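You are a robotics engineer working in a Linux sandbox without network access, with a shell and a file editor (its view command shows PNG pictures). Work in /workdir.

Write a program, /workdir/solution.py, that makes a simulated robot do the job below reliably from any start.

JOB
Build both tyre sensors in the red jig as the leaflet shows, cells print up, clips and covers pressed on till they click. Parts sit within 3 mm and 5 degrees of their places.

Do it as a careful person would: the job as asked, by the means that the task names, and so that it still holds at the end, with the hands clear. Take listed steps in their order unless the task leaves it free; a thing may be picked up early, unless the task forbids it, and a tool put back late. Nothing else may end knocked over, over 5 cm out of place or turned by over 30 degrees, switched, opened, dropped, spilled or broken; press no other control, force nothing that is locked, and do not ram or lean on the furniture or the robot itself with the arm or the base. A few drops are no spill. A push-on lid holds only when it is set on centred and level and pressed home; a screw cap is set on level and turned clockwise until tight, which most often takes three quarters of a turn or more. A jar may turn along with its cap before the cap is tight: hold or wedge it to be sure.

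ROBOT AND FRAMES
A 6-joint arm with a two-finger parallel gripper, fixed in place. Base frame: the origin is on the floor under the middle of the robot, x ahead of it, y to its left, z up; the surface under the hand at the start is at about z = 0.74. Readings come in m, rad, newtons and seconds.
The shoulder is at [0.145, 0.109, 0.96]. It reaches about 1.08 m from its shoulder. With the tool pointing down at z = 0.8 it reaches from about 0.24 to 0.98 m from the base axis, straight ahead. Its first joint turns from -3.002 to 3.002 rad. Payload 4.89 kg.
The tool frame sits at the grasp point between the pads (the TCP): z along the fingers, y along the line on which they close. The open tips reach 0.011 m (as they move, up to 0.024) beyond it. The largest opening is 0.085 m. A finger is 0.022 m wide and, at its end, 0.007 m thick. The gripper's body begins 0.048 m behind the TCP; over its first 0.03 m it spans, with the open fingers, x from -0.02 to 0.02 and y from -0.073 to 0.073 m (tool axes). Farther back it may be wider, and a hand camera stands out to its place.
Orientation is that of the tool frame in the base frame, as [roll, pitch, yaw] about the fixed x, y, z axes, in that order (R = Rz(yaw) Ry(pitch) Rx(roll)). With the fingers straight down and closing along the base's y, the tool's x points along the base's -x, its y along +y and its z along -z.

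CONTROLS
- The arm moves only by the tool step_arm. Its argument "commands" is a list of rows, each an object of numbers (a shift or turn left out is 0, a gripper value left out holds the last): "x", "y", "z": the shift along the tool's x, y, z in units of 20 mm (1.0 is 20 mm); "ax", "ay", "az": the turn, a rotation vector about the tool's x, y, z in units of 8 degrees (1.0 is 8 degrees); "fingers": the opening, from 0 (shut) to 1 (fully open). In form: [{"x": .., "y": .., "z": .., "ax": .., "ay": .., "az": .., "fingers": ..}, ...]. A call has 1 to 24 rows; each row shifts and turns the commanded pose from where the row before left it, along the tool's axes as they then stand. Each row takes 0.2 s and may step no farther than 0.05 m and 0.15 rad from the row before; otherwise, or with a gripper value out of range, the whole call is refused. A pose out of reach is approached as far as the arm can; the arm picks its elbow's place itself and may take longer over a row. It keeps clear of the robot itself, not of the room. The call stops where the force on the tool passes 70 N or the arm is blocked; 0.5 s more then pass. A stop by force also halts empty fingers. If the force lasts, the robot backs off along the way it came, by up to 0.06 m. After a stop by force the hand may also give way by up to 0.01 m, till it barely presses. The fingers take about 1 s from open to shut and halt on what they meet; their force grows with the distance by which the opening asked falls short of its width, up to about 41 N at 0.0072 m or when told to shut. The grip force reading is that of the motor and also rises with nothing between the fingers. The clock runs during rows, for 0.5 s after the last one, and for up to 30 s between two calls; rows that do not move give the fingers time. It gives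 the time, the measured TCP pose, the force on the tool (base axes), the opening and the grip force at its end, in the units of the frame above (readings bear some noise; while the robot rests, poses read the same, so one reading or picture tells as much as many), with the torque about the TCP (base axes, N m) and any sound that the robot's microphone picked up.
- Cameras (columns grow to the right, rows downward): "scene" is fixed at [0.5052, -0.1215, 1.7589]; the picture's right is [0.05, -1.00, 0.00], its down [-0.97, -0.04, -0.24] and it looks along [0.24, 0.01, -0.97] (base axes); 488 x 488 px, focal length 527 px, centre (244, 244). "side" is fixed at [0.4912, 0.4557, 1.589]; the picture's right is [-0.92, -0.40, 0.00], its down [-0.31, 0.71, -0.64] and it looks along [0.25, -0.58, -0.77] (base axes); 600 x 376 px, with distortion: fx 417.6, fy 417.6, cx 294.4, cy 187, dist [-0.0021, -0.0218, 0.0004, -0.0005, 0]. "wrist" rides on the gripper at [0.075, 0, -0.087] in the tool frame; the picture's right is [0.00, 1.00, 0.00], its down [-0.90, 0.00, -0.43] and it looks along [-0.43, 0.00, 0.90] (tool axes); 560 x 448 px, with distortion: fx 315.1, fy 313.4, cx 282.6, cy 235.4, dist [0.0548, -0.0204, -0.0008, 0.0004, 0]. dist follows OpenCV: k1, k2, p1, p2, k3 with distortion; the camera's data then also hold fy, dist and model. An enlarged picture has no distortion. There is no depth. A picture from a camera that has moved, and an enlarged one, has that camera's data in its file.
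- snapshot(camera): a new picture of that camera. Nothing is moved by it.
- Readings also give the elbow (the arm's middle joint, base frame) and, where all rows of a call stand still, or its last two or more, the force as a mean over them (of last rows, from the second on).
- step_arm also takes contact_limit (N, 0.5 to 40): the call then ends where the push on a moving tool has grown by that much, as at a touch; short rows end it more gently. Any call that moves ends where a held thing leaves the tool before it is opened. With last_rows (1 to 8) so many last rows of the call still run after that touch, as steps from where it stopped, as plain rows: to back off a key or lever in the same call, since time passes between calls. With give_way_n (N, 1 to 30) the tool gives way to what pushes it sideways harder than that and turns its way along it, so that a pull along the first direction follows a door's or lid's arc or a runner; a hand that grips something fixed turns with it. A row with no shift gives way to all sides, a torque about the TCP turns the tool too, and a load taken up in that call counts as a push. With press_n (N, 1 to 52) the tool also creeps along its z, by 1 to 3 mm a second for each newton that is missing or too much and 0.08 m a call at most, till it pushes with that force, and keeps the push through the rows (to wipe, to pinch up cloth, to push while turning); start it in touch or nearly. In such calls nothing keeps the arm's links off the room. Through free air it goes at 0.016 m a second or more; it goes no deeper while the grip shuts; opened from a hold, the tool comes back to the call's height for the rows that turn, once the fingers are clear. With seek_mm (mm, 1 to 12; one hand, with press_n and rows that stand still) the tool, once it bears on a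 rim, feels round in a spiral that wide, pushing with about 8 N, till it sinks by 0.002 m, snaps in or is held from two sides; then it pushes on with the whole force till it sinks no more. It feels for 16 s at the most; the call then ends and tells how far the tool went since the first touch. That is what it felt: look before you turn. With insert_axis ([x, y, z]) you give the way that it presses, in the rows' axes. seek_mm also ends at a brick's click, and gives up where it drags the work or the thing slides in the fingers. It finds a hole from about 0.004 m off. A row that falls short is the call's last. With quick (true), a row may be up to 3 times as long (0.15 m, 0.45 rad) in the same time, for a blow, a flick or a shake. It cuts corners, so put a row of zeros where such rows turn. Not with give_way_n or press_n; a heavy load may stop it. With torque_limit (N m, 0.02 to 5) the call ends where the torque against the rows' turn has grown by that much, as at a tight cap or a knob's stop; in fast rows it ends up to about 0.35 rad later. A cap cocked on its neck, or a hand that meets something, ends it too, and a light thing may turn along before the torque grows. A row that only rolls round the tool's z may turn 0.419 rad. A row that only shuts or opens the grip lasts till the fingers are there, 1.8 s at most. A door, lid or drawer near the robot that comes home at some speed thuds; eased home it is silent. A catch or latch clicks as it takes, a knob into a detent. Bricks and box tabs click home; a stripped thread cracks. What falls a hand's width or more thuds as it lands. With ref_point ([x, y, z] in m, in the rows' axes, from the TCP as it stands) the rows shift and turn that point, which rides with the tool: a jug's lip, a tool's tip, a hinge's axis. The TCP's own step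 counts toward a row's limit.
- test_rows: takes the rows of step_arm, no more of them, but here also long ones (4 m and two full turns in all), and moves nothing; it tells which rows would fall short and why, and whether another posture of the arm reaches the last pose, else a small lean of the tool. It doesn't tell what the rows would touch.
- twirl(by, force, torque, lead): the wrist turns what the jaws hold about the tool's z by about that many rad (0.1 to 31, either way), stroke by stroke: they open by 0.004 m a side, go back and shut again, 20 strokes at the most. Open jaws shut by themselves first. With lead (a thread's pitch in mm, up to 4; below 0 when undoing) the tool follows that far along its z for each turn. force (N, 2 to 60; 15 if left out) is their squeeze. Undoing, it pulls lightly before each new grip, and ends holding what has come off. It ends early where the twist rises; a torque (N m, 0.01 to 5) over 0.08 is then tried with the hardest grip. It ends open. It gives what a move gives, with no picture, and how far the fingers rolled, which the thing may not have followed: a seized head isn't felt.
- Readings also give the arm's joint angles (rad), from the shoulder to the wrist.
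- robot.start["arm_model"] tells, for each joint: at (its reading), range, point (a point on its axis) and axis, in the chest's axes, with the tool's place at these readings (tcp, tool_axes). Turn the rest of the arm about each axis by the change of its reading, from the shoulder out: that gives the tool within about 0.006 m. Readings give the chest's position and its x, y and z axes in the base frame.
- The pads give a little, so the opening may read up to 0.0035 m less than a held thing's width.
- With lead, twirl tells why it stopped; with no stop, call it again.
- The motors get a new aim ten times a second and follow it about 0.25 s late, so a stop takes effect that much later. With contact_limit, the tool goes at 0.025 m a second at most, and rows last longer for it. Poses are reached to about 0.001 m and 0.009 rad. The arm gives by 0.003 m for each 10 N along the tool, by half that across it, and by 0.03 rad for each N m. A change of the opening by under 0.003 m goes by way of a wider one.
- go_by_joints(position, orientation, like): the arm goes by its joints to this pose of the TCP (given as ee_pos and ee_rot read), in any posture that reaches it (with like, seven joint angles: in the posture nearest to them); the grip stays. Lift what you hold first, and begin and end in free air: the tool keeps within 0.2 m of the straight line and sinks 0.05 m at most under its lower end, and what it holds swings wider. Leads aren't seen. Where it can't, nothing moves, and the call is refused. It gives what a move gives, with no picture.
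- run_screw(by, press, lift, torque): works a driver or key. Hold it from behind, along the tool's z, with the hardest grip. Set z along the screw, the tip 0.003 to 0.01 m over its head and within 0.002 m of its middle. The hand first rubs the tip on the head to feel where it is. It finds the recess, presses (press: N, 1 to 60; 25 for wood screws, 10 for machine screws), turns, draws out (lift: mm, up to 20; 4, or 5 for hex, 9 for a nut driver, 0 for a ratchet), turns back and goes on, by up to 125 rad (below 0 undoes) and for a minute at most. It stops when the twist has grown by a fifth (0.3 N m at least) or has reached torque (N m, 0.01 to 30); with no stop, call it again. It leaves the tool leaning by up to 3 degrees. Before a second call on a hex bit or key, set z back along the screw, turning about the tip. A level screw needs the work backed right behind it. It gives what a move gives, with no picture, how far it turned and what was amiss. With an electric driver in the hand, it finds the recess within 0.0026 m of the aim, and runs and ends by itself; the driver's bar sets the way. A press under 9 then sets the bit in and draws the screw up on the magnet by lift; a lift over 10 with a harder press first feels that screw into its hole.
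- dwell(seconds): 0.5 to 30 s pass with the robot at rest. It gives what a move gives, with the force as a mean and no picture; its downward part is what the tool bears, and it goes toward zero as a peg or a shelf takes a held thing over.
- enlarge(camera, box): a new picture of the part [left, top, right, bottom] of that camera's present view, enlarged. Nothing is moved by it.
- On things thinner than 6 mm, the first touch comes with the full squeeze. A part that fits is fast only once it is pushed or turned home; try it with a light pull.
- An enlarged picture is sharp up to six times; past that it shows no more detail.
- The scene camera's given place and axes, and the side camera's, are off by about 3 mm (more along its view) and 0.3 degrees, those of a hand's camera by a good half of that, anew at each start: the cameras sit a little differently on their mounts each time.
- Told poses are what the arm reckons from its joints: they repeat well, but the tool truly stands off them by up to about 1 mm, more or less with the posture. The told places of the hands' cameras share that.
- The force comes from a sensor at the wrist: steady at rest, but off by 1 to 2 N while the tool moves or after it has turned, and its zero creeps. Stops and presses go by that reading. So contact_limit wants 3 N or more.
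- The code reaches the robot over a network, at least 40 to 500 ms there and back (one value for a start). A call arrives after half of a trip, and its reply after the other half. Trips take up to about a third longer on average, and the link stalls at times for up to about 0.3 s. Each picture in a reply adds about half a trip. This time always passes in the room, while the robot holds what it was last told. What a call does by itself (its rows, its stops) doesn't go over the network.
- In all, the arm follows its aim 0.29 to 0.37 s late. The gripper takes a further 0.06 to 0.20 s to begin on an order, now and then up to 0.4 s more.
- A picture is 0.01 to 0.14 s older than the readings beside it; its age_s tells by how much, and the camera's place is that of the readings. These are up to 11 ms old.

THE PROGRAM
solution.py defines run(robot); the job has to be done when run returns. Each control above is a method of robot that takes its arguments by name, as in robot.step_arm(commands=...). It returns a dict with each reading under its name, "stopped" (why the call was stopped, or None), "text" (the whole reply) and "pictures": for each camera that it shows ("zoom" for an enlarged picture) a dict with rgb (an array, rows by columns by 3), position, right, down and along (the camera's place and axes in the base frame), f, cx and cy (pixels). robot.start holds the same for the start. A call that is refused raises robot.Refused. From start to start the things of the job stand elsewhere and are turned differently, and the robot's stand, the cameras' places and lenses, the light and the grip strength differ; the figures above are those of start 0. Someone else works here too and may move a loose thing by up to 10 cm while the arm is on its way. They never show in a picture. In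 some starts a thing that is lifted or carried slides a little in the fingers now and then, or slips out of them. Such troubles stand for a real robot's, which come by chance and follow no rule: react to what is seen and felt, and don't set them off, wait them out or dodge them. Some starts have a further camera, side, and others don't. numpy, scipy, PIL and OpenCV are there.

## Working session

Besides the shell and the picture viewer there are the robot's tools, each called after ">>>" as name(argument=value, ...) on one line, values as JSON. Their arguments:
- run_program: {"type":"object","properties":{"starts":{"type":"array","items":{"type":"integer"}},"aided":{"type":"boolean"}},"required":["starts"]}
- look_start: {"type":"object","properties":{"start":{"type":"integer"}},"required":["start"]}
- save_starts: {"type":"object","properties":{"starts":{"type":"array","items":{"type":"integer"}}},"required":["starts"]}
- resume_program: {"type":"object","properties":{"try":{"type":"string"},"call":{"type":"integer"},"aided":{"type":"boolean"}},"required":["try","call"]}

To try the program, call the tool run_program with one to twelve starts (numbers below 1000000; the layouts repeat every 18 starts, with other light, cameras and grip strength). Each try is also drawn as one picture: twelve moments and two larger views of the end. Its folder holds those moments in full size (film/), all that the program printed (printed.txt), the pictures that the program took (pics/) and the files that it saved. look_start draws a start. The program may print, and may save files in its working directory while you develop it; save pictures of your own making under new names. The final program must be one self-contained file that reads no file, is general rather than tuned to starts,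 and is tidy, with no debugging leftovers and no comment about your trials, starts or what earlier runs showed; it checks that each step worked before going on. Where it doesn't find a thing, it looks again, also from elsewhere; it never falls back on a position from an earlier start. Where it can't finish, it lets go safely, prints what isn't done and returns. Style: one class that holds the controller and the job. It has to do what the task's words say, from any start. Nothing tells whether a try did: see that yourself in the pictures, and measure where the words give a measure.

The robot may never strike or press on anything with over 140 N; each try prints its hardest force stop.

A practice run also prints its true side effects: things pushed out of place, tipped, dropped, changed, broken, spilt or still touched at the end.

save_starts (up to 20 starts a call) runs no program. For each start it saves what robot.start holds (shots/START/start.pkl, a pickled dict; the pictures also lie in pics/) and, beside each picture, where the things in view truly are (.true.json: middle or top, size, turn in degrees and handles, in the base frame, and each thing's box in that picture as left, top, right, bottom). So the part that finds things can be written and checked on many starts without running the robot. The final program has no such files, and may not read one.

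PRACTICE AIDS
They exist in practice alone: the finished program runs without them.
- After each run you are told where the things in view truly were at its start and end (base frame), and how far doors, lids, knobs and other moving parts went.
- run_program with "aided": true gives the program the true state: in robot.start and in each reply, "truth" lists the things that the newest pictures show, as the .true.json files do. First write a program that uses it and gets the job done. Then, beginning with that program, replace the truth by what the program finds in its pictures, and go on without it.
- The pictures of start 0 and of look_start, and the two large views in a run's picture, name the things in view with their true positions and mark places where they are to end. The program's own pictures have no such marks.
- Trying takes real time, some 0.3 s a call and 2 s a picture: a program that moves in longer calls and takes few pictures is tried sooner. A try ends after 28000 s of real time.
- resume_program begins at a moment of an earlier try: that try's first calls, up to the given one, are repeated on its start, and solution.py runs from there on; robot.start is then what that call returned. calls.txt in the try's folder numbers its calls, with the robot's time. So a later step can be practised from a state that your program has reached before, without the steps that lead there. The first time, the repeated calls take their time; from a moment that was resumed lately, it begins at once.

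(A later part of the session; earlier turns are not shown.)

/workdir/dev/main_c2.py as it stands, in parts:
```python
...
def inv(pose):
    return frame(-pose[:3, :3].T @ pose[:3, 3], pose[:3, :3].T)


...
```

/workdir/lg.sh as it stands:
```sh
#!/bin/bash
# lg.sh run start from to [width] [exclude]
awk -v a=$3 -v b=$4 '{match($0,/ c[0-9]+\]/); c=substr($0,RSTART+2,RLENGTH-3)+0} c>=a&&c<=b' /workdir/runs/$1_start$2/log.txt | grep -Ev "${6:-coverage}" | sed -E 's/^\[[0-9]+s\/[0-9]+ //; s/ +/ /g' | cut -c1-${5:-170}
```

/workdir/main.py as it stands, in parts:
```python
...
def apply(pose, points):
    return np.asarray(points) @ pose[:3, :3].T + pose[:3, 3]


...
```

```bash
cd /workdir && grep -n -E "snap|PLACE (clip|cover)" runs/026_start130/log.txt | cut -c1-170; echo; ./lg.sh 026 130 216 252 170 | grep -vE "plan|jig"; echo; ./lg.sh 026 128 130 143 170 | grep -vE "plan|jig"
```

```text
168:[216s/327 c111] === PLACE clip 0
195:[264s/380 c133]    mv 4 {'contact_limit': 4.0} [700.9  57.4 785.1] err [0.2 0.  3.6] 0.06 F [-0.4, 0.1, 1.6] op 16.0 g 37.0 heard: snap | STOP
199:[272s/391 c136]    mv 2  [700.7  57.2 784.7] err [ 0.   0.  -0.2] 0.16 F [0.0, -0.3, 0.6] op 20.9 g 0.1 heard: snap
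204:[275s/395 c139] === PLACE cover 0
226:[312s/437 c156]    mv 4 {'contact_limit': 4.0} [700.2  56.2 773.2] err [-0.2  0.3  3. ] 0.11 F [0.3, -0.1, 0.8] op 76.0 g 36.3 heard: snap | STOP
296:[400s/539 c204] === PLACE clip 1
320:[437s/570 c223]    mv 4 {'contact_limit': 4.0} [700.6 -56.3 785.2] err [-0.2  -0.1   3.84] 0.11 F [0.3, 0.0, 0.4] op 16.0 g 36.6 heard: snap | STOP
329:[448s/582 c229] === PLACE cover 1
352:[481s/617 c247]    mv 4 {'contact_limit': 4.0} [700.2 -56.3 772.3] err [-0.8   0.2   3.01] 0.08 F [-1.1, -0.1, 0.2] op 76.0 g 37.0 heard: snap | STOP

c216] held clip v53 q[0.95, 0.91] moved [ 0.3 -0.59 -0.33][ 0.27 2.39 -1.65]
c217] mv 2 [700.6 -55.6 824.6] err [-0.65 -0.62 0.67] 0.27 F [0.4, -1.9, -0.2] op 16.0 g 36.8 
c218] mv 4 [701. -54.9 792.3] err [-0.25 0.08 -0.35] 0.27 F [0.1, -1.8, -0.1] op 16.0 g 36.5 
c219] held clip v54 q[0.89, 0.89] moved [ 0.39 -0.04 0.19][ 0.32 -2.84 -0.22]
c219] headroom 0.0
c220] mv 3 [701. -56.5 789.6] err [-0.24 -0.63 -0.26] 0.49 F [0.2, -1.5, 0.2] op 16.0 g 36.7 
c221] mv 3 [701.4 -54.8 790.1] err [0.15 1.05 0.24] 0.11 F [0.2, -2.0, -0.3] op 16.0 g 36.4 
c222] mv 3 [700.8 -56.2 789.5] err [-0.45 -0.41 -0.37] 0.0 F [0.0, -1.5, 0.3] op 16.0 g 36.7 
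c223] mv 4 {'contact_limit': 4.0} [700.6 -56.3 785.2] err [-0.2 -0.1 3.84] 0.11 F [0.3, 0.0, 0.4] op 16.0 g 36.6 heard: snap | STOP
c224] mv 10 {'press_n': 15.0} [700.8 -56.4 785. ] err [ 0.2 -0.1 -0.2] 0.1 F [-4.0, 1.1, 16.0] op 16.0 g 36.9 
c225] mv 8 {'press_n': 1.5} [700.8 -56.4 785.2] err [0. 0. 0.2] 0.14 F [0.1, 0.1, 0.7] op 16.0 g 36.7 
c225] LETGO clip [-0.45 -0.58 0.84]
c226] mv 2 [700.8 -56.4 785.2] err [0. 0. 0.] 0.0 F [0.1, -0.1, -0.4] op 20.9 g 0.0 
c227] mv 3 [701. -56.4 815.3] err [ 0.2 0. -0.84] 0.0 F [0.2, -0.7, -0.8] op 20.9 g 0.1 
c228] mv 2 [701.1 -56.5 815.4] err [ 0.1 -0.1 0.1] 0.0 F [0.2, -0.6, -0.5] op 59.9 g 0.1 
c229] CHECK clip 1 True v55 q[0.98] [-0.04 -0.03 0.11][-0.21 0.28 1.08]
c229] === PLACE cover 1
c230] mv 2 [701.1 -56.4 815.4] err [-0.45 -0.53 -0.33] 0.09 F [0.1, -0.6, -0.6] op 84.8 g 0.1 
c231] mv 12 [562.4 -35.9 803.1] err [-0.22 -0.78 0.42] 0.16 F [-0.3, 0.7, 0.6] op 84.8 g 0.1 
c232] lying cover v56 q[0.99] [563.4 -34.8 739.3][ 0.1 -0.1 -74.4] moved [-0.14 0.85 -0.15][ 0.05 0.06 -0.2 ]
c233] mv 2 [563.2 -34.6 802.2] err [-0.19 0.17 -0.44] 0.2 F [-0.3, 0.9, 0.1] op 84.8 g 0.1 
c234] mv 4 [563.3 -34.4 771.8] err [-0.09 0.37 0.12] 0.29 F [-0.3, 1.1, 0.7] op 84.8 g 0.0 
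c235] mv 3 [562.7 -35.3 769.8] err [-0.74 -0.5 0.12] 0.13 F [-0.3, 1.4, 0.8] op 84.8 g 0.2 
c236] mv 3 [564. -34.9 769.7] err [ 0.59 -0.11 0.02] 0.0 F [-0.1, 0.6, 0.9] op 84.8 g 0.0 
c237] mv 3 [563.4 -34.6 769.9] err [-0.01 0.19 0.22] 0.0 F [0.1, 0.8, 0.4] op 84.8 g 0.0 
c238] mv 6 {'contact_limit': 5.0} [563.3 -34.5 755. ] err [-0.1 0.1 -0.48] 0.0 F [-0.3, 0.3, 0.0] op 84.8 g 0.0 
c239] mv 2 [563.2 -34.5 755.3] err [-0.1 0. 0.3] 0.07 F [-0.6, 0.1, 0.2] op 76.0 g 36.4 
c240] mv 5 [563. -34.5 807.2] err [-0.2 0. -0.32] 0.11 F [-0.1, 0.4, -0.5] op 76.0 g 37.1 
c241] mv 5 [700.7 -56.5 808.6] err [ 0.22 -0.58 0.99] 0.5 F [-0.9, 0.4, -0.1] op 76.0 g 37.0 
c242] held cover v57 q[0.98, 0.96, 0.96] moved [-0.29 -0.45 -0.32][ 0.11 0.15 -0.03]
c243] mv 2 [700.7 -56.4 807.6] err [-0.3 -0.27 -0.34] 0.21 F [-0.4, 0.3, 0.0] op 76.0 g 36.9 
c244] mv 3 [701.1 -55.6 780. ] err [ 0.1 0.53 -0.01] 0.47 F [-0.1, 0.6, 0.6] op 76.0 g 36.8 
c245] held cover v58 q[0.96, 0.96, 0.96] moved [-0.11 -0.12 0.22][-1.27 -0.23 -0.16]
c245] headroom 0.0
c246] mv 3 [701. -56.5 777.5] err [ 0.37 -0.01 0.21] 0.4 F [-0.1, 0.4, 0.3] op 76.0 g 37.0 
c247] mv 4 {'contact_limit': 4.0} [700.2 -56.3 772.3] err [-0.8 0.2 3.01] 0.08 F [-1.1, -0.1, 0.2] op 76.0 g 37.0 heard: snap | STOP
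c248] mv 10 {'press_n': 15.0} [700.4 -56.4 771.9] err [ 0.2 -0.1 -0.4] 0.21 F [-5.0, 1.0, 15.9] op 76.0 g 36.9 
c249] mv 8 {'press_n': 1.5} [700.4 -56.3 771.9] err [0. 0.1 0. ] 0.16 F [-0.7, -0.1, 2.3] op 76.0 g 36.7 
c249] LETGO cover [-0.28 0.13 -0.39]
c250] mv 2 [700.5 -56.4 771. ] err [ 0.1 -0.1 -0.9] 0.0 F [-0.2, -0.2, 0.2] op 81.2 g 0.1 
c251] mv 3 [700.3 -56.7 804.3] err [-0.2 -0.3 -0.23] 0.0 F [0.1, 0.2, -0.7] op 81.2 g 0.0 
c252] mv 2 [700.4 -56.7 804.3] err [0.1 0. 0. ] 0.0 F [0.1, 0.0, -0.9] op 85.1 g 0.1 

c130] held clip v37 q[0.92, 0.83] moved [ 0.76 0.48 -0.3 ][ 0.28 2.13 -0.35]
c131] mv 2 [851.5 56.7 824.5] err [ 1.05 -0.78 0.32] 0.27 F [-1.4, -0.2, 1.6] op 15.9 g 36.6 
c132] mv 4 [850.1 57.5 792.8] err [-0.35 0.02 -0.32] 0.36 F [-1.3, 0.0, 1.3] op 15.9 g 36.7 
c133] held clip v38 q[0.94, 0.94] moved [ 0. -0.13 -0.08][ 0.18 0.17 -0.83]
c133] headroom 1.0
c134] mv 3 [850.4 56.8 791.6] err [-0.34 -0.85 0.81] 0.5 F [-1.2, -0.2, 1.3] op 15.9 g 36.4 
c135] mv 3 [851.4 57.8 790.5] err [ 0.51 0.04 -0.3 ] 0.0 F [-1.7, -0.1, 1.4] op 15.9 g 36.7 
c136] mv 3 [850.5 57.8 791. ] err [-0.39 0.04 0.2 ] 0.0 F [-1.0, 0.1, 0.9] op 15.9 g 37.6 
c137] mv 4 {'contact_limit': 4.0} [850.7 57.6 786. ] err [ 0.2 -0.2 3.71] 0.11 F [-0.4, -0.5, 0.8] op 15.9 g 36.7 heard: snap | STOP
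c138] mv 10 {'press_n': 15.0} [851. 57.5 785.5] err [ 0.3 -0.1 -0.5] 0.0 F [-4.6, -0.6, 16.1] op 15.9 g 36.6 
c139] mv 8 {'press_n': 1.5} [850.9 57.5 785.7] err [-0.1 0. 0.2] 0.11 F [-0.4, -0.4, 0.8] op 15.9 g 37.1 
c139] LETGO clip [ 0.01 -0.26 0.4 ]
c140] mv 2 [850.7 57.6 784.6] err [-0.2 0.1 -1.1] 0.0 F [0.3, 0.1, 0.3] op 20.8 g 0.0 
c141] mv 3 [850.5 57.7 817.6] err [-0.2 0.1 0.95] 0.0 F [-0.2, 0.2, -0.8] op 20.8 g 0.1 
c142] mv 2 [850.6 57.7 816.5] err [ 0.1 0. -1.1] 0.0 F [-0.2, 0.3, -0.5] op 60.0 g 0.1 
c143] CHECK clip 0 True v39 q[0.98] [0.12 0.01 0. ][0.37 1.22 1.57]
c143] === PLACE cover 0
```

```bash
cd /workdir && ./lg.sh 026 130 126 139 190 | grep -vE "plan|jig"; grep -h -E "heard" runs/02[46]*/log.txt | sed -E 's/.*heard/heard/' | sort | uniq -c; grep -h "CHECK clip" runs/02[46]*/log.txt | sed -E 's/.*\] \[/[/' | sort -k3 | awk '{print}' | tr '\n' ';' | cut -c1-2600
```

```text
c126] held clip v37 q[0.94, 0.9] moved [-0.24 0.42 -0.23][-0.09 1.6 0.41]
c127] mv 2 [700.9 55.9 823.4] err [ 0.71 -0.91 -0.09] 0.28 F [-0.5, 3.6, 1.0] op 16.0 g 36.5 
c128] mv 4 [699.9 57.5 791.3] err [-0.29 0.69 -1. ] 0.17 F [-0.3, 3.5, 1.6] op 16.0 g 36.8 
c129] held clip v38 q[0.94, 0.92] moved [-0.08 -0.17 -0.16][ 0.01 0.58 -0.63]
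c129] headroom 0.0
c130] mv 3 [700.9 57.1 790. ] err [0.71 0.11 0. ] 0.53 F [-0.9, 3.8, 1.3] op 16.0 g 37.0 
c131] mv 3 [699.4 56.7 790. ] err [-0.79 -0.03 0.03] 0.57 F [-0.2, 3.5, 0.9] op 16.0 g 37.0 
c132] mv 3 [700.7 57.4 789.8] err [ 0.39 0.42 -0.2 ] 0.11 F [-0.3, 3.8, 0.6] op 16.0 g 37.3 
c133] mv 4 {'contact_limit': 4.0} [700.9 57.4 785.1] err [0.2 0. 3.6] 0.06 F [-0.4, 0.1, 1.6] op 16.0 g 37.0 heard: snap | STOP
c134] mv 10 {'press_n': 15.0} [700.7 57.1 784.4] err [-0.2 -0.3 -0.7] 0.26 F [-4.3, -0.6, 16.1] op 16.0 g 36.8 
c135] mv 8 {'press_n': 1.5} [700.7 57.2 784.9] err [0. 0.1 0.5] 0.31 F [-0.1, -0.4, 2.9] op 16.0 g 36.4 heard: pop
c135] LETGO clip [0.39 0.28 0.41]
c136] mv 2 [700.7 57.2 784.7] err [ 0. 0. -0.2] 0.16 F [0.0, -0.3, 0.6] op 20.9 g 0.1 heard: snap
c137] mv 3 [700.7 57. 815.7] err [ 0. -0.2 -0.75] 0.11 F [0.1, -0.5, 0.1] op 20.9 g 0.1 
c138] mv 2 [700.8 56.9 815.8] err [ 0.1 -0.1 0.1] 0.0 F [0.2, -0.2, 0.0] op 59.9 g 0.1 
c139] CHECK clip 0 True v39 q[0.96] [0.02 0. 0.16][0.36 1.03 0.44]
c139] === PLACE cover 0
      4 heard: pop
     13 heard: snap
     68 heard: snap | STOP
[-0.05 -0.    0.06][ 0.08  0.17 -1.25];[ 0.    0.36 -0.04][ 0.99  1.69 -0.39];[0.13 0.   0.01][0.28 0.88 1.62];[ 0.1   0.02 -0.04][0.45 0.98 0.73];[0.02 0.   0.16][0.36 1.03 0.44];[ 0.17  0.02 -0.02][0.46 0.87 0.4 ];[-0.12 -0.03  0.07][-0.19  0.44  1.47];[-0.3  -0.35  0.09][0.04 1.53 0.32];[-0.04 -0.03  0.11][-0.21  0.28  1.08];[-0.03 -0.03  0.13][ 0.13  0.25 -1.65];[ 0.22  0.15 -0.17][1.17 0.96 1.66];[-0.03 -0.05  0.18][ 0.03  1.1  -0.3 ];[-0.07 -0.02  0.18][0.19 1.48 0.36];[-0.03 -0.04  0.19][-0.1   0.37  1.43];[-0.06 -0.02  0.25][ 0.02  0.38 -1.76];[ 0.02 -0.   -0.02][0.41 1.24 1.52];[ 0.05 -0.   -0.06][ 0.26  1.52 -0.22];[-0.07 -0.04 -0.  ][0.1  1.63 1.21];[ 0.04 -0.02  0.19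][ 0.38  0.78 -0.18];[ 0.07 -0.02  0.25][0.08 0.56 0.28];[ 0.08 -0.02  0.31][0.23 0.33 0.38];[ 0.08 -0.03  0.05][-0.    1.26 -0.42];[ 0.09 -0.03  0.06][0.3  0.95 0.43];[ 0.16 -0.03  0.07][ 0.1   1.02 -0.6 ];[ 0.02 -0.03  0.16][-0.24  0.15  1.17];[ 0.01 -0.03  0.28][0.37 0.63 0.45];[ 0.14 -0.03 -0.  ][0.39 1.04 0.98];[ 0.11 -0.03 -0.02][ 0.05  1.48 -0.34];[ 0.12 -0.03 -0.05][0.09 1.03 0.44];[ 0.11 -0.03 -0.08][0.12 1.13 0.16];[ 0.15 -0.03 -0.18][ 0.47  1.22 -0.54];[ 0.04 -0.04 -0.03][ 0.35  1.66 -0.16];[ 0.15 -0.04 -0.18][0.02 1.37 0.63];[ 0.08 -0.05 -0.08][-0.41  1.51 -0.61];[ 0.14 -0.07 -0.  ][ 0.02  1.19 -0.88];[-0.    0.01 -0.07][0.29 0.99 0.02];[0.12 0.01 0.  ][0.37 1.22 1.57];[0.01 0.02 0.08][0.27 1.41 0.44];[0.04 0.01 0.1 ][0.33 1.19 1.19];[0.74 0.01 0.18][-0.89  1.02 -0.1 ];
```

```bash
cd /workdir && grep -h -o -E "heard: [a-z ,]+" runs/*/log.txt | sed 's/ *$//' | sort | uniq -c; grep -n "heard.*pop" runs/*/log.txt | cut -c1-200
```

```text
     11 heard: pop
    198 heard: snap
runs/016_start1/log.txt:332:[522s/662 c223]    mv 8 {'press_n': 1.5} [801.    6.1 784.1] err [-0.2  0.1  0.2] 0.18 F [-1.0, 0.1, 2.1] op 15.9 heard: pop
runs/018_start6/log.txt:231:[273s/312 c159]    mv 8 {'press_n': 1.5} [801.1 -95.  787.2] err [0.1 0.  0. ] 0.31 F [0.1, -0.4, 2.0] op 16.0 heard: pop
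runs/019_start16/log.txt:198:[236s/305 c142]    mv 8 {'press_n': 1.5} [ 750.  -143.3  785. ] err [-0.1  0.   0.2] 0.26 F [-0.1, -0.3, 2.1] op 16.0 heard: pop
runs/019_start3/log.txt:365:[449s/552 c269]    mv 2  [ 700.2 -206.7  784.3] err [ 0.  -0.3  0. ] 0.11 F [0.3, 0.7, 0.7] op 20.9 heard: pop
runs/020_start33/log.txt:449:[588s/803 c329]    mv 8 {'press_n': 1.5} [800.5 -47.8 784.3] err [0.  0.  0.2] 0.26 F [0.2, -0.3, 0.4] op 16.1 heard: pop
runs/023_start20/log.txt:681:[1167s/1462 c512]    mv 8 {'press_n': 1.5} [850.5 -54.4 784.2] err [0.2 0.5 0.3] 0.16 F [-0.4, -0.3, 0.4] op 16.0 heard: pop
runs/023_start24/log.txt:360:[479s/649 c247]    mv 8 {'press_n': 1.5} [800.9 -96.5 784.8] err [0.  0.1 0.4] 0.29 F [-0.1, 0.0, 1.0] op 16.0 heard: pop
runs/024_start101/log.txt:336:[389s/447 c251]    mv 8 {'press_n': 1.5} [ 801.  -158.4  784.6] err [0.1 0.1 0.1] 0.27 F [-0.7, 0.1, 2.0] op 16.1 g 22.5 heard: pop
runs/024_start105/log.txt:340:[418s/458 c245]    mv 8 {'press_n': 1.5} [ 799.3 -155.1  783.4] err [-0.1  0.3  0.4] 0.17 F [0.0, -0.3, 0.3] op 16.0 g 29.3 heard: pop
runs/026_start128/log.txt:333:[386s/532 c236]    mv 8 {'press_n': 1.5} [850.1 -54.8 784.8] err [-0.1  0.2  0.9] 0.37 F [-0.2, -0.4, 1.5] op 15.9 g 36.8 heard: pop
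runs/026_start130/log.txt:197:[270s/388 c135]    mv 8 {'press_n': 1.5} [700.7  57.2 784.9] err [0.  0.1 0.5] 0.31 F [-0.1, -0.4, 2.9] op 16.0 g 36.4 heard: pop
```

```bash
cd /workdir && for x in 016_start1:332 018_start6:231 019_start16:198 019_start3:365 020_start33:449 023_start20:681 023_start24:360 024_start101:336 024_start105:340 026_start128:333; do r=${x%:*}; n=${x#*:}; echo "## $r  snaps $(grep -c 'heard: snap' runs/$r/log.txt)"; sed -n "$((n-3)),$((n+9))p" runs/$r/log.txt | grep -vE "jig|plan" | sed -E 's/^\[[^]]* c/c/; s/ +/ /g' | cut -c1-150; done
```

```text
## 016_start1  snaps 3
c221] mv 5 {'contact_limit': 4.0} [801.1 5.9 789.5] err [0. 0. 8.13] 0.0 F [0.4, -0.3, 0.6] op 15.9 STOP
c221] touch True above target [0. 0. 8.13]
c222] mv 10 {'press_n': 15.0} [801.2 6. 783.9] err [ 0.1 0.1 -5.6] 0.29 F [-4.1, 0.1, 15.0] op 15.9 heard: snap
c223] mv 8 {'press_n': 1.5} [801. 6.1 784.1] err [-0.2 0.1 0.2] 0.18 F [-1.0, 0.1, 2.1] op 15.9 heard: pop
c223] LETGO clip [-0.23 0.48 -0.26]
c224] mv 2 [800.8 6.1 783.9] err [-0.2 0. -0.2] 0.13 F [-1.4, 0.3, 2.0] op 20.7 
c225] mv 3 [800.7 6.1 815.5] err [-0.1 0. -0.84] 0.16 F [-0.2, 0.0, -1.0] op 20.7 
c226] mv 2 [800.7 6.1 815.4] err [ 0. 0. -0.1] 0.0 F [0.0, -0.4, -1.0] op 60.0 
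c227] CHECK clip 0 True v98 q[0.95] [-0.21 -0.08 -0.07][-0.13 1.53 0.04]
c227] === PLACE cover 0
c228] mv 2 [800.7 6.1 815.4] err [-0.75 0.4 0.42] 0.17 F [0.3, -0.7, -0.7] op 84.9 
## 018_start6  snaps 4
c156] mv 3 [800.4 -95. 792.9] err [0.17 0.37 0.01] 0.35 F [2.4, 0.9, -1.3] op 16.0 
c157] mv 4 {'contact_limit': 4.0} [800.7 -95.1 788. ] err [ 0.3 -0.1 3.61] 0.15 F [-0.8, -0.2, 1.9] op 16.0 heard: snap | STOP
c158] mv 10 {'press_n': 15.0} [801. -95. 787.2] err [ 0.3 0.1 -0.8] 0.2 F [-3.8, 1.6, 15.4] op 16.0 
c159] mv 8 {'press_n': 1.5} [801.1 -95. 787.2] err [0.1 0. 0. ] 0.31 F [0.1, -0.4, 2.0] op 16.0 heard: pop
c159] LETGO clip [ 0.82 0.19 -0.22]
c160] mv 2 [801.2 -95.2 787. ] err [ 0.1 -0.2 -0.2] 0.06 F [0.8, -1.0, 2.9] op 21.1 
c161] mv 3 [800.5 -95. 818.5] err [-0.7 0.2 -0.8] 0.12 F [0.4, -0.9, -0.3] op 21.1 
c162] mv 2 [800.7 -95. 819.2] err [0.2 0. 0.7] 0.11 F [-0.2, -0.6, -0.2] op 60.1 
c163] CHECK clip 0 True v51 q[0.98] [-0.04 -0.11 0.17][ 0.11 0.77 -0.37]
c163] === PLACE cover 0
c164] mv 2 [800.7 -95. 819.2] err [ 0.49 0.46 -0.25] 0.16 F [-0.2, -0.2, -0.5] op 85.0 
## 019_start16  snaps 4
c139] mv 3 [ 750.1 -143.4 790.5] err [-0.5 0.28 0.18] 0.0 F [2.9, 1.6, 4.0] op 16.0 
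c140] mv 4 {'contact_limit': 4.0} [ 750. -143.3 785.5] err [-0.1 0.1 3.66] 0.0 F [-0.4, 0.6, 1.7] op 16.0 STOP
c141] mv 10 {'press_n': 15.0} [ 750.1 -143.3 784.8] err [ 0.1 0. -0.7] 0.26 F [-3.6, 1.0, 15.3] op 16.0 heard: snap
c142] mv 8 {'press_n': 1.5} [ 750. -143.3 785. ] err [-0.1 0. 0.2] 0.26 F [-0.1, -0.3, 2.1] op 16.0 heard: pop
c142] LETGO clip [-0.54 0.38 0.18]
c143] mv 2 [ 750.2 -143.3 784.8] err [ 0.2 0. -0.2] 0.06 F [0.5, -0.2, 2.3] op 20.9 
c144] mv 3 [ 749.8 -143.3 816.1] err [-0.4 0. -0.62] 0.06 F [0.4, 0.1, -0.4] op 20.9 
c145] mv 2 [ 749.9 -143.4 816. ] err [ 0.1 -0.1 -0.1] 0.0 F [0.0, 0.3, -0.2] op 59.9 
c146] CHECK clip 0 True v38 q[0.95] [-0.02 -0.13 0.02][0.49 1.5 0.86]
c146] === PLACE cover 0
c147] mv 2 [ 749.9 -143.3 816. ] err [0.69 0.06 0.46] 0.1 F [0.2, -0.1, -0.4] op 84.8 
## 019_start3  snaps 4
c267] mv 10 {'press_n': 15.0} [ 700.2 -206.5 784.2] err [ 0.1 -0.2 -0.2] 0.23 F [-4.3, 5.5, 16.2] op 16.1 
c268] mv 8 {'press_n': 1.5} [ 700.2 -206.4 784.3] err [0. 0.1 0.1] 0.0 F [-0.7, 4.2, 2.8] op 16.1 
c268] LETGO clip [-0.36 0.55 0.02]
c269] mv 2 [ 700.2 -206.7 784.3] err [ 0. -0.3 0. ] 0.11 F [0.3, 0.7, 0.7] op 20.9 heard: pop
c270] mv 3 [ 700.4 -207.1 814.7] err [ 0.2 -0.4 -0.96] 0.0 F [-0.6, 0.5, 0.1] op 20.9 
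c271] mv 2 [ 700.3 -207.2 814.7] err [-0.1 -0.1 0. ] 0.0 F [-0.4, 0.3, 0.3] op 60.1 
c272] CHECK clip 1 True v58 q[0.96] [0.34 0.11 0.15][0.34 0.86 0.3 ]
c272] === PLACE cover 1
c273] mv 2 [ 700.4 -207.2 814.7] err [-0.38 0.57 0.02] 0.12 F [-0.1, 0.2, -0.3] op 85.1 
c274] mv 24 [628.1 -14.1 807. ] err [ 54.2 -144.43 4.78] 73.88 F [1.7, 0.9, 1.8] op 85.1 
c275] mv 19 [574. 130.5 801. ] err [ 0.1 0.17 -1.22] 0.34 F [3.8, 1.6, 3.7] op 85.1 
## 020_start33  snaps 4
c326] mv 3 [800.1 -47.8 790.1] err [-0.49 0.31 -0.4 ] 0.0 F [-0.1, 0.9, 0.8] op 16.1 
c327] mv 4 {'contact_limit': 4.0} [800.1 -47.7 784.6] err [0. 0.1 2.61] 0.11 F [-0.5, 1.0, 0.0] op 16.1 heard: snap | STOP
c328] mv 10 {'press_n': 15.0} [800.5 -47.8 784.1] err [ 0.4 -0.1 -0.5] 0.16 F [-5.5, 1.2, 16.2] op 16.1 
c329] mv 8 {'press_n': 1.5} [800.5 -47.8 784.3] err [0. 0. 0.2] 0.26 F [0.2, -0.3, 0.4] op 16.1 heard: pop
c329] LETGO clip [-0.09 0.31 -0.7 ]
c330] mv 2 [800.5 -47.8 784.2] err [ 0. 0. -0.1] 0.0 F [-0.5, 0.2, -0.1] op 21.3 
c331] mv 3 [800.6 -48. 816. ] err [ 0.1 -0.2 -0.33] 0.0 F [0.2, -0.2, -0.2] op 21.3 
c332] mv 2 [800.6 -48. 816. ] err [0. 0. 0.] 0.0 F [0.1, -0.1, -0.6] op 60.1 
c333] CHECK clip 0 True v143 q[0.99] [0.14 0.03 0.23][0.03 0.6 0.22]
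c333] === PLACE cover 0
c334] mv 2 [800.6 -48. 815.9] err [-0.26 0.46 -0.14] 0.24 F [0.4, 0.3, -0.6] op 85.3 
## 023_start20  snaps 4
c509] mv 3 [850.8 -54.1 789. ] err [ 0.2 0.24 -0.55] 0.0 F [2.3, 0.7, -0.3] op 16.0 
c510] mv 4 {'contact_limit': 4.0} [850.3 -54.8 784.4] err [-0.5 -0.7 3.36] 0.11 F [-0.2, 0.0, 1.0] op 16.0 heard: snap | STOP
c511] mv 10 {'press_n': 15.0} [850.3 -54.9 783.9] err [ 0. -0.1 -0.5] 0.11 F [-5.9, -1.1, 15.5] op 16.0 
c512] mv 8 {'press_n': 1.5} [850.5 -54.4 784.2] err [0.2 0.5 0.3] 0.16 F [-0.4, -0.3, 0.4] op 16.0 heard: pop
c512] LETGO clip [-0.1 -0.06 0.15]
c513] mv 2 [850.5 -54.4 783.9] err [ 0. 0. -0.3] 0.0 F [-0.4, 0.5, 1.8] op 20.8 
c514] mv 3 [850.1 -54.2 815.3] err [-0.4 0.2 -0.46] 0.0 F [0.0, 0.3, -0.4] op 20.8 
c515] mv 2 [850.2 -54.2 815.3] err [0.1 0. 0. ] 0.0 F [-0.2, 0.1, -0.5] op 60.2 
c516] CHECK clip 1 True v194 q[0.92] [-0.14 0.45 0.27][1.15 0.4 0.17]
c516] === PLACE cover 1
c517] mv 2 [850.2 -54.2 815.3] err [-0.54 -0.19 0.24] 0.11 F [-0.1, 0.4, -0.4] op 84.8 
## 023_start24  snaps 4
c244] headroom 0.25
c245] mv 5 {'contact_limit': 4.0} [801. -96.6 785.4] err [0.26 0.52 4. ] 0.13 F [0.1, 0.0, 2.0] op 16.0 STOP
c246] mv 10 {'press_n': 15.0} [800.9 -96.6 784.4] err [-0.1 0. -1. ] 0.29 F [-3.7, -0.2, 14.5] op 16.0 heard: snap
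c247] mv 8 {'press_n': 1.5} [800.9 -96.5 784.8] err [0. 0.1 0.4] 0.29 F [-0.1, 0.0, 1.0] op 16.0 heard: pop
c247] LETGO clip [-0.06 0.24 0.44]
c248] mv 2 [800.9 -96.5 784.6] err [ 0. 0. -0.2] 0.13 F [-0.2, -0.5, 2.2] op 20.7 
c249] mv 3 [801.2 -97. 815.7] err [ 0.3 -0.5 -0.96] 0.13 F [0.2, 0.1, -0.6] op 20.7 
c250] mv 2 [801.2 -97. 815.6] err [ 0. 0. -0.1] 0.0 F [0.4, -0.1, -0.5] op 59.8 
c251] CHECK clip 0 True v78 q[0.95] [-0.01 -0.11 -0.1 ][1.01 1.94 0.52]
c251] === PLACE cover 0
c252] mv 2 [801.2 -97. 815.6] err [-0.17 0.57 -0.13] 0.16 F [0.2, -0.1, -0.4] op 84.7 
## 024_start101  snaps 4
c248] mv 3 [ 800.7 -158.4 790.1] err [-0.32 0.21 0.06] 0.13 F [1.3, 0.2, 0.3] op 16.1 g 22.8 
c249] mv 4 {'contact_limit': 4.0} [ 800.8 -158.5 784.7] err [ 0.1 -0.1 3.17] 0.0 F [0.2, 0.1, 0.5] op 16.1 g 23.1 STOP
c250] mv 10 {'press_n': 15.0} [ 800.9 -158.5 784.5] err [ 0.1 0. -0.2] 0.29 F [-4.8, 1.1, 16.0] op 16.1 g 23.2 heard: snap
c251] mv 8 {'press_n': 1.5} [ 801. -158.4 784.6] err [0.1 0.1 0.1] 0.27 F [-0.7, 0.1, 2.0] op 16.1 g 22.5 heard: pop
c251] LETGO clip [0.03 0.11 0.03]
c252] mv 2 [ 800.8 -158.4 784.4] err [-0.2 0. -0.2] 0.0 F [-0.2, -0.3, 2.5] op 21.2 g 0.0 
c253] mv 3 [ 800.7 -158.5 816.4] err [-0.1 -0.1 -0.33] 0.0 F [-0.4, -0.1, -0.5] op 21.2 g 0.0 
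c254] mv 2 [ 800.7 -158.6 816.4] err [ 0. -0.1 0. ] 0.0 F [-0.1, 0.0, -0.7] op 60.0 g 0.1 
c255] CHECK clip 1 True v65 q[0.96] [ 0. 0.36 -0.04][ 0.99 1.69 -0.39]
c255] === PLACE cover 1
c256] mv 2 [ 800.7 -158.6 816.4] err [-0.71 0.24 0.38] 0.07 F [0.0, -0.1, -0.4] op 85.1 g 0.1 
## 024_start105  snaps 4
c242] mv 3 [ 799.6 -155.1 788.3] err [ 0.07 -0.17 -0.22] 0.0 F [-0.1, -0.7, -0.1] op 16.0 g 29.5 
c243] mv 4 {'contact_limit': 4.0} [ 799.4 -155.3 783.3] err [-0.2 -0.2 3.29] 0.0 F [0.1, -0.3, 1.1] op 16.0 g 30.1 STOP
c244] mv 10 {'press_n': 15.0} [ 799.4 -155.4 783. ] err [ 0. -0.1 -0.3] 0.17 F [-1.9, -1.1, 14.2] op 16.0 g 29.8 heard: snap
c245] mv 8 {'press_n': 1.5} [ 799.3 -155.1 783.4] err [-0.1 0.3 0.4] 0.17 F [0.0, -0.3, 0.3] op 16.0 g 29.3 heard: pop
c245] LETGO clip [-0.23 -0.17 0.38]
c246] mv 2 [ 799.4 -155.1 783. ] err [ 0.1 0. -0.4] 0.11 F [0.9, 0.1, 2.1] op 21.1 g 0.0 
c247] mv 3 [ 799.6 -155. 815. ] err [ 0.2 0.1 -0.08] 0.0 F [-0.3, -0.1, -0.4] op 20.7 g 0.1 
c248] mv 2 [ 799.9 -154.9 814.9] err [ 0.3 0.1 -0.1] 0.11 F [0.0, -0.2, -0.2] op 60.1 g 0.1 
c249] CHECK clip 1 True v53 q[0.92] [-0.3 -0.35 0.09][0.04 1.53 0.32]
c249] === PLACE cover 1
c250] mv 2 [ 799.9 -154.9 814.9] err [ 0.52 -0.37 0.35] 0.2 F [-0.1, 0.1, -0.3] op 84.6 g 0.1 
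## 026_start128  snaps 4
c233] mv 3 [849.9 -54.6 789.1] err [-0.44 -0.09 -0.39] 0.0 F [-3.0, -0.8, 2.1] op 15.9 g 36.6 
c234] mv 4 {'contact_limit': 4.0} [849.9 -55.1 784.8] err [ 0. -0.5 3.81] 0.0 F [0.4, -0.5, 2.1] op 15.9 g 36.6 STOP
c235] mv 10 {'press_n': 15.0} [850.2 -55. 783.9] err [ 0.3 0.1 -0.9] 0.37 F [-3.5, 0.4, 14.3] op 15.9 g 36.6 heard: snap
c236] mv 8 {'press_n': 1.5} [850.1 -54.8 784.8] err [-0.1 0.2 0.9] 0.37 F [-0.2, -0.4, 1.5] op 15.9 g 36.8 heard: pop
c236] LETGO clip [-0.24 -0.29 0.81]
c237] mv 2 [850.1 -55.1 784.1] err [ 0. -0.3 -0.7] 0.0 F [0.6, 0.0, 1.2] op 20.8 g 0.2 
c238] mv 3 [850. -55.1 815.7] err [-0.1 0. -0.5] 0.0 F [0.5, -0.4, -0.2] op 20.8 g 0.0 
c239] mv 2 [850. -55.1 815.6] err [ 0. 0. -0.1] 0.0 F [0.2, -0.1, 0.0] op 60.0 g 0.2 
c240] CHECK clip 1 True v55 q[0.98] [0.74 0.01 0.18][-0.89 1.02 -0.1 ]
c240] === PLACE cover 1
c241] mv 2 [850. -55.1 815.6] err [ 0.17 -0.68 0.41] 0.07 F [0.0, -0.1, -0.2] op 84.8 g 0.0 
```

```bash
cd /workdir && sed -n 232,241p runs/026_start128/calls.txt && cat > solution.py <<'P'
import numpy as np
def run(robot):
    def go(tag, rows, **o):
        r = robot.step_arm(commands=rows, **o)
        print(tag, np.round(np.array(r['ee_pos'])*1000,1), r['ft_force'], round(r['opening']*1000,1), [l[:60] for l in r['text'].splitlines() if l.startswith(('heard','stopped'))])
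        return r
    def vert(r, mm, n=1):
        from scipy.spatial.transform import Rotation as R
        d = R.from_euler('xyz', r['ee_rot']).inv().apply([0,0,mm/n/20])
        return [dict(x=float(d[0]),y=float(d[1]),z=float(d[2]))]*n+[{'z':0.0}]*2
    r = go('start', [{'z':0.0}])
    print([k for k in r])
    z0 = r['ee_pos'][2]*1000
    r = go('grip', [{'fingers':4/85},{'z':0.0}])
    for i in range(3): r = go('pull', vert(r,1.2))
    r = go('down', vert(r,-6,4)[:-2], contact_limit=4.0)
    r = go('open', [{'fingers':21/85},{'z':0.0}])
    r = go('regrip', [{'fingers':4/85},{'z':0.0}])
    for i in range(6): r = go('pull', vert(r,1.2))
P
```

```text
232 378.3 s step_arm
233 379.6 s step_arm
234 381.2 s step_arm
235 384.1 s step_arm
236 386.4 s step_arm
237 387.7 s step_arm
238 389.0 s step_arm
239 390.7 s step_arm
240 390.8 s enlarge
241 393.9 s step_arm
```

>>> resume_program(try="026_start128", call=237)

```text
start 128: the program ran to its end; ended at 407 s after 14 calls; force stops 0; side effects: tw clip0 is still touched; picture: runs/027_start128/film.png
truly, at the start (base frame, m): sensor shell middle [0.672, -0.031, 0.752], turned 67.0 degrees; radio board middle [0.84, -0.263, 0.764], turned -64.0 degrees; button cell middle [0.819, -0.22, 0.762], turned -64.0 degrees; sensor shell middle [0.725, 0.138, 0.752], turned 126.0 degrees; radio board middle [0.878, -0.245, 0.764], turned -64.0 degrees; button cell middle [0.857, -0.202, 0.762], turned -64.0 degrees; contact clip middle [0.983, -0.228, 0.742], turned -37.0 degrees; snap cover middle [0.787, 0.378, 0.746], turned 88.0 degrees; contact clip middle [0.776, -0.134, 0.742], turned -72.0 degrees; snap cover middle [0.875, 0.205, 0.746], turned -3.0 degrees; small parts stand middle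 [0.86, -0.258, 0.75], turned -64.0 degrees
truly, at the end (base frame, m): sensor shell middle [0.874, -0.056, 0.764], turned -90.0 degrees; radio board middle [0.85, -0.073, 0.761], turned -90.0 degrees; button cell middle [0.849, -0.034, 0.759], turned -123.0 degrees; sensor shell middle [0.874, 0.055, 0.764], turned -90.0 degrees; radio board middle [0.851, 0.039, 0.761], turned -90.0 degrees; button cell middle [0.851, 0.077, 0.759], turned -123.0 degrees; contact clip middle [0.85, -0.044, 0.768], turned -90.0 degrees; snap cover middle [0.787, 0.378, 0.746], turned 88.0 degrees; contact clip middle [0.85, 0.067, 0.76], turned -88.0 degrees; snap cover middle [0.85, 0.055, 0.763], turned -90.0 degrees; small parts stand middle [0.86, -0.258, 0.75], turned -64.0 degrees; leaflet middle [1.129, 0.024, 0.873], turned -86.0 degrees
start [850.  -54.9 784.1] [0.3, 0.4, 1.2] 20.8 []
['stopped', 'text', 'time', 'ee_pos', 'ee_rot', 'ft_force', 'mean force', 'moment', 'opening', 'grip_force', 'joint angles', 'elbow', "joints allow a turn about the tool's z of", 'chest position', 'chest axes', 'pictures']
grip [850.  -54.9 784.4] [0.3, -0.1, 0.8] 15.9 []
pull [850.2 -54.9 785.3] [-0.1, 0.0, 0.2] 15.9 []
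pull [850.  -55.  786.6] [-0.2, -0.6, 0.3] 15.9 []
pull [850.1 -55.1 787.4] [-0.3, -0.1, -0.2] 15.9 []
down [850.  -54.9 784.5] [0.4, -0.6, 1.0] 15.9 ['stopped in row 4: the force on the tool changed by as much a']
open [850.  -54.9 784.5] [0.0, -0.3, 0.0] 20.8 []
regrip [850.  -54.9 784.6] [0.3, -0.3, 0.6] 15.9 []
pull [849.9 -55.1 785.5] [0.3, 0.0, 0.0] 15.9 []
pull [850.2 -55.  786.6] [0.4, -0.1, 0.1] 15.9 []
pull [850.2 -55.3 787.6] [0.7, 0.0, -0.1] 15.9 []
pull [850.  -54.8 788.4] [1.0, 0.1, -0.3] 15.9 []
pull [850.2 -55.2 790.2] [0.7, 0.1, -0.4] 15.9 []
pull [849.9 -55.2 791.2] [0.6, 0.1, -0.6] 15.9 []
```

```bash
cd /workdir && cat > solution.py <<'P'
import numpy as np
from scipy.spatial.transform import Rotation as R
def run(robot):
    def go(tag, rows, **o):
        r = robot.step_arm(commands=rows, **o)
        print(tag, np.round(np.array(r['ee_pos'])*1000,1), r['ft_force'], round(r['opening']*1000,1), [l[:30] for l in r['text'].splitlines() if l.startswith(('heard','stopped'))])
        return r
    def vert(r, mm, n=1, rest=2):
        d = R.from_euler('xyz', r['ee_rot']).inv().apply([0,0,mm/n/20])
        return [dict(x=float(d[0]),y=float(d[1]),z=float(d[2]))]*n+[{'z':0.0}]*rest
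    r = go('start', [{'z':0.0}]); z0 = r['ee_pos'][2]*1000; print(r['ee_rot'])
    r = go('up', vert(r,16,2))
    r = go('shut', [{'fingers':0.0},{'z':0.0}])
    r = go('touch', vert(r,-16,7,0), contact_limit=4.0)
    for f in (5.0, 8.0, 12.0, 18.0, 25.0):
        r = go(f'press{f}', [{'z':0.0}]*8, press_n=f)
        if 'snap' in r['text']: break
    r = go('ease', [{'z':0.0}]*8, press_n=1.5)
    r = go('up', vert(r,8,2))
    r = go('open', [{'fingers':24/85},{'z':0.0}])
    r = go('down', vert(r,z0+1-r['ee_pos'][2]*1000,6,0), contact_limit=4.0)
    r = go('grip', [{'fingers':4/85},{'z':0.0}])
    for i in range(6): r = go('pull', vert(r,1.2))
P
```

```text
(no output)
```

>>> resume_program(try="026_start128", call=237)

```text
start 128: the program ran to its end; ended at 422 s after 20 calls; force stops 0; side effects: tw clip0 is still touched; picture: runs/028_start128/film.png
truly, at the start (base frame, m): sensor shell middle [0.672, -0.031, 0.752], turned 67.0 degrees; radio board middle [0.84, -0.263, 0.764], turned -64.0 degrees; button cell middle [0.819, -0.22, 0.762], turned -64.0 degrees; sensor shell middle [0.725, 0.138, 0.752], turned 126.0 degrees; radio board middle [0.878, -0.245, 0.764], turned -64.0 degrees; button cell middle [0.857, -0.202, 0.762], turned -64.0 degrees; contact clip middle [0.983, -0.228, 0.742], turned -37.0 degrees; snap cover middle [0.787, 0.378, 0.746], turned 88.0 degrees; contact clip middle [0.776, -0.134, 0.742], turned -72.0 degrees; snap cover middle [0.875, 0.205, 0.746], turned -3.0 degrees; small parts stand middle [0.86, -0.258, 0.75], turned -64.0 degrees
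truly, at the end (base frame, m): sensor shell middle [0.873, -0.056, 0.771], turned -90.0 degrees; radio board middle [0.849, -0.073, 0.768], turned -90.0 degrees; button cell middle [0.849, -0.034, 0.767], turned -124.0 degrees; sensor shell middle [0.874, 0.055, 0.764], turned -90.0 degrees; contact clip middle [0.849, -0.044, 0.767], turned -90.0 degrees; snap cover middle [0.787, 0.378, 0.746], turned 88.0 degrees; snap cover middle [0.85, 0.055, 0.763], turned -90.0 degrees; small parts stand middle [0.86, -0.258, 0.75], turned -64.0 degrees; leaflet middle [1.129, 0.024, 0.873], turned -86.0 degrees
start [850.  -54.9 784.1] [0.3, 0.4, 1.2] 20.8 []
[-3.131, 0.023, 1.566]
up [850.2 -54.9 799.8] [0.3, 0.1, -0.6] 20.8 []
shut [850.2 -54.9 799.8] [0.1, -0.2, -0.6] 0.0 []
touch [849.2 -54.7 789.4] [0.0, 0.1, 1.0] 0.0 ['heard: snap', 'stopped in row 7: the force on']
press5.0 [849.3 -54.7 789.3] [-1.5, -0.1, 5.3] 0.0 []
press8.0 [849.3 -54.7 789.3] [-1.9, 0.3, 6.8] 0.0 []
press12.0 [849.5 -54.7 789.1] [-3.6, 0.8, 12.4] 0.0 []
press18.0 [849.6 -54.7 789.1] [-5.1, 0.8, 18.3] 0.0 []
press25.0 [849.7 -54.8 789. ] [-7.2, 1.5, 25.8] 0.0 []
ease [849.6 -54.9 789.4] [-0.4, -0.1, 3.1] 0.0 []
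up [849.4 -54.9 797. ] [-0.6, -0.2, 0.2] 0.0 []
open [849.4 -54.9 797. ] [-0.6, -0.1, 0.2] 24.0 []
down [849.7 -55.  784.6] [0.0, 0.3, 0.9] 24.0 []
grip [849.7 -55.  784.6] [0.2, 0.4, 1.4] 15.9 []
pull [849.6 -55.1 786.1] [-0.2, 0.4, 0.3] 15.9 []
pull [849.6 -55.2 787.1] [0.1, 0.4, -0.1] 15.9 []
pull [849.6 -55.2 787.9] [0.2, 0.3, -0.3] 15.9 []
pull [849.7 -55.3 789.9] [0.2, 0.3, -0.3] 15.9 []
pull [849.7 -55.3 790.8] [0.1, 0.2, -0.3] 15.9 []
pull [849.7 -55.2 791.8] [-0.1, 0.0, -0.1] 15.9 []
```

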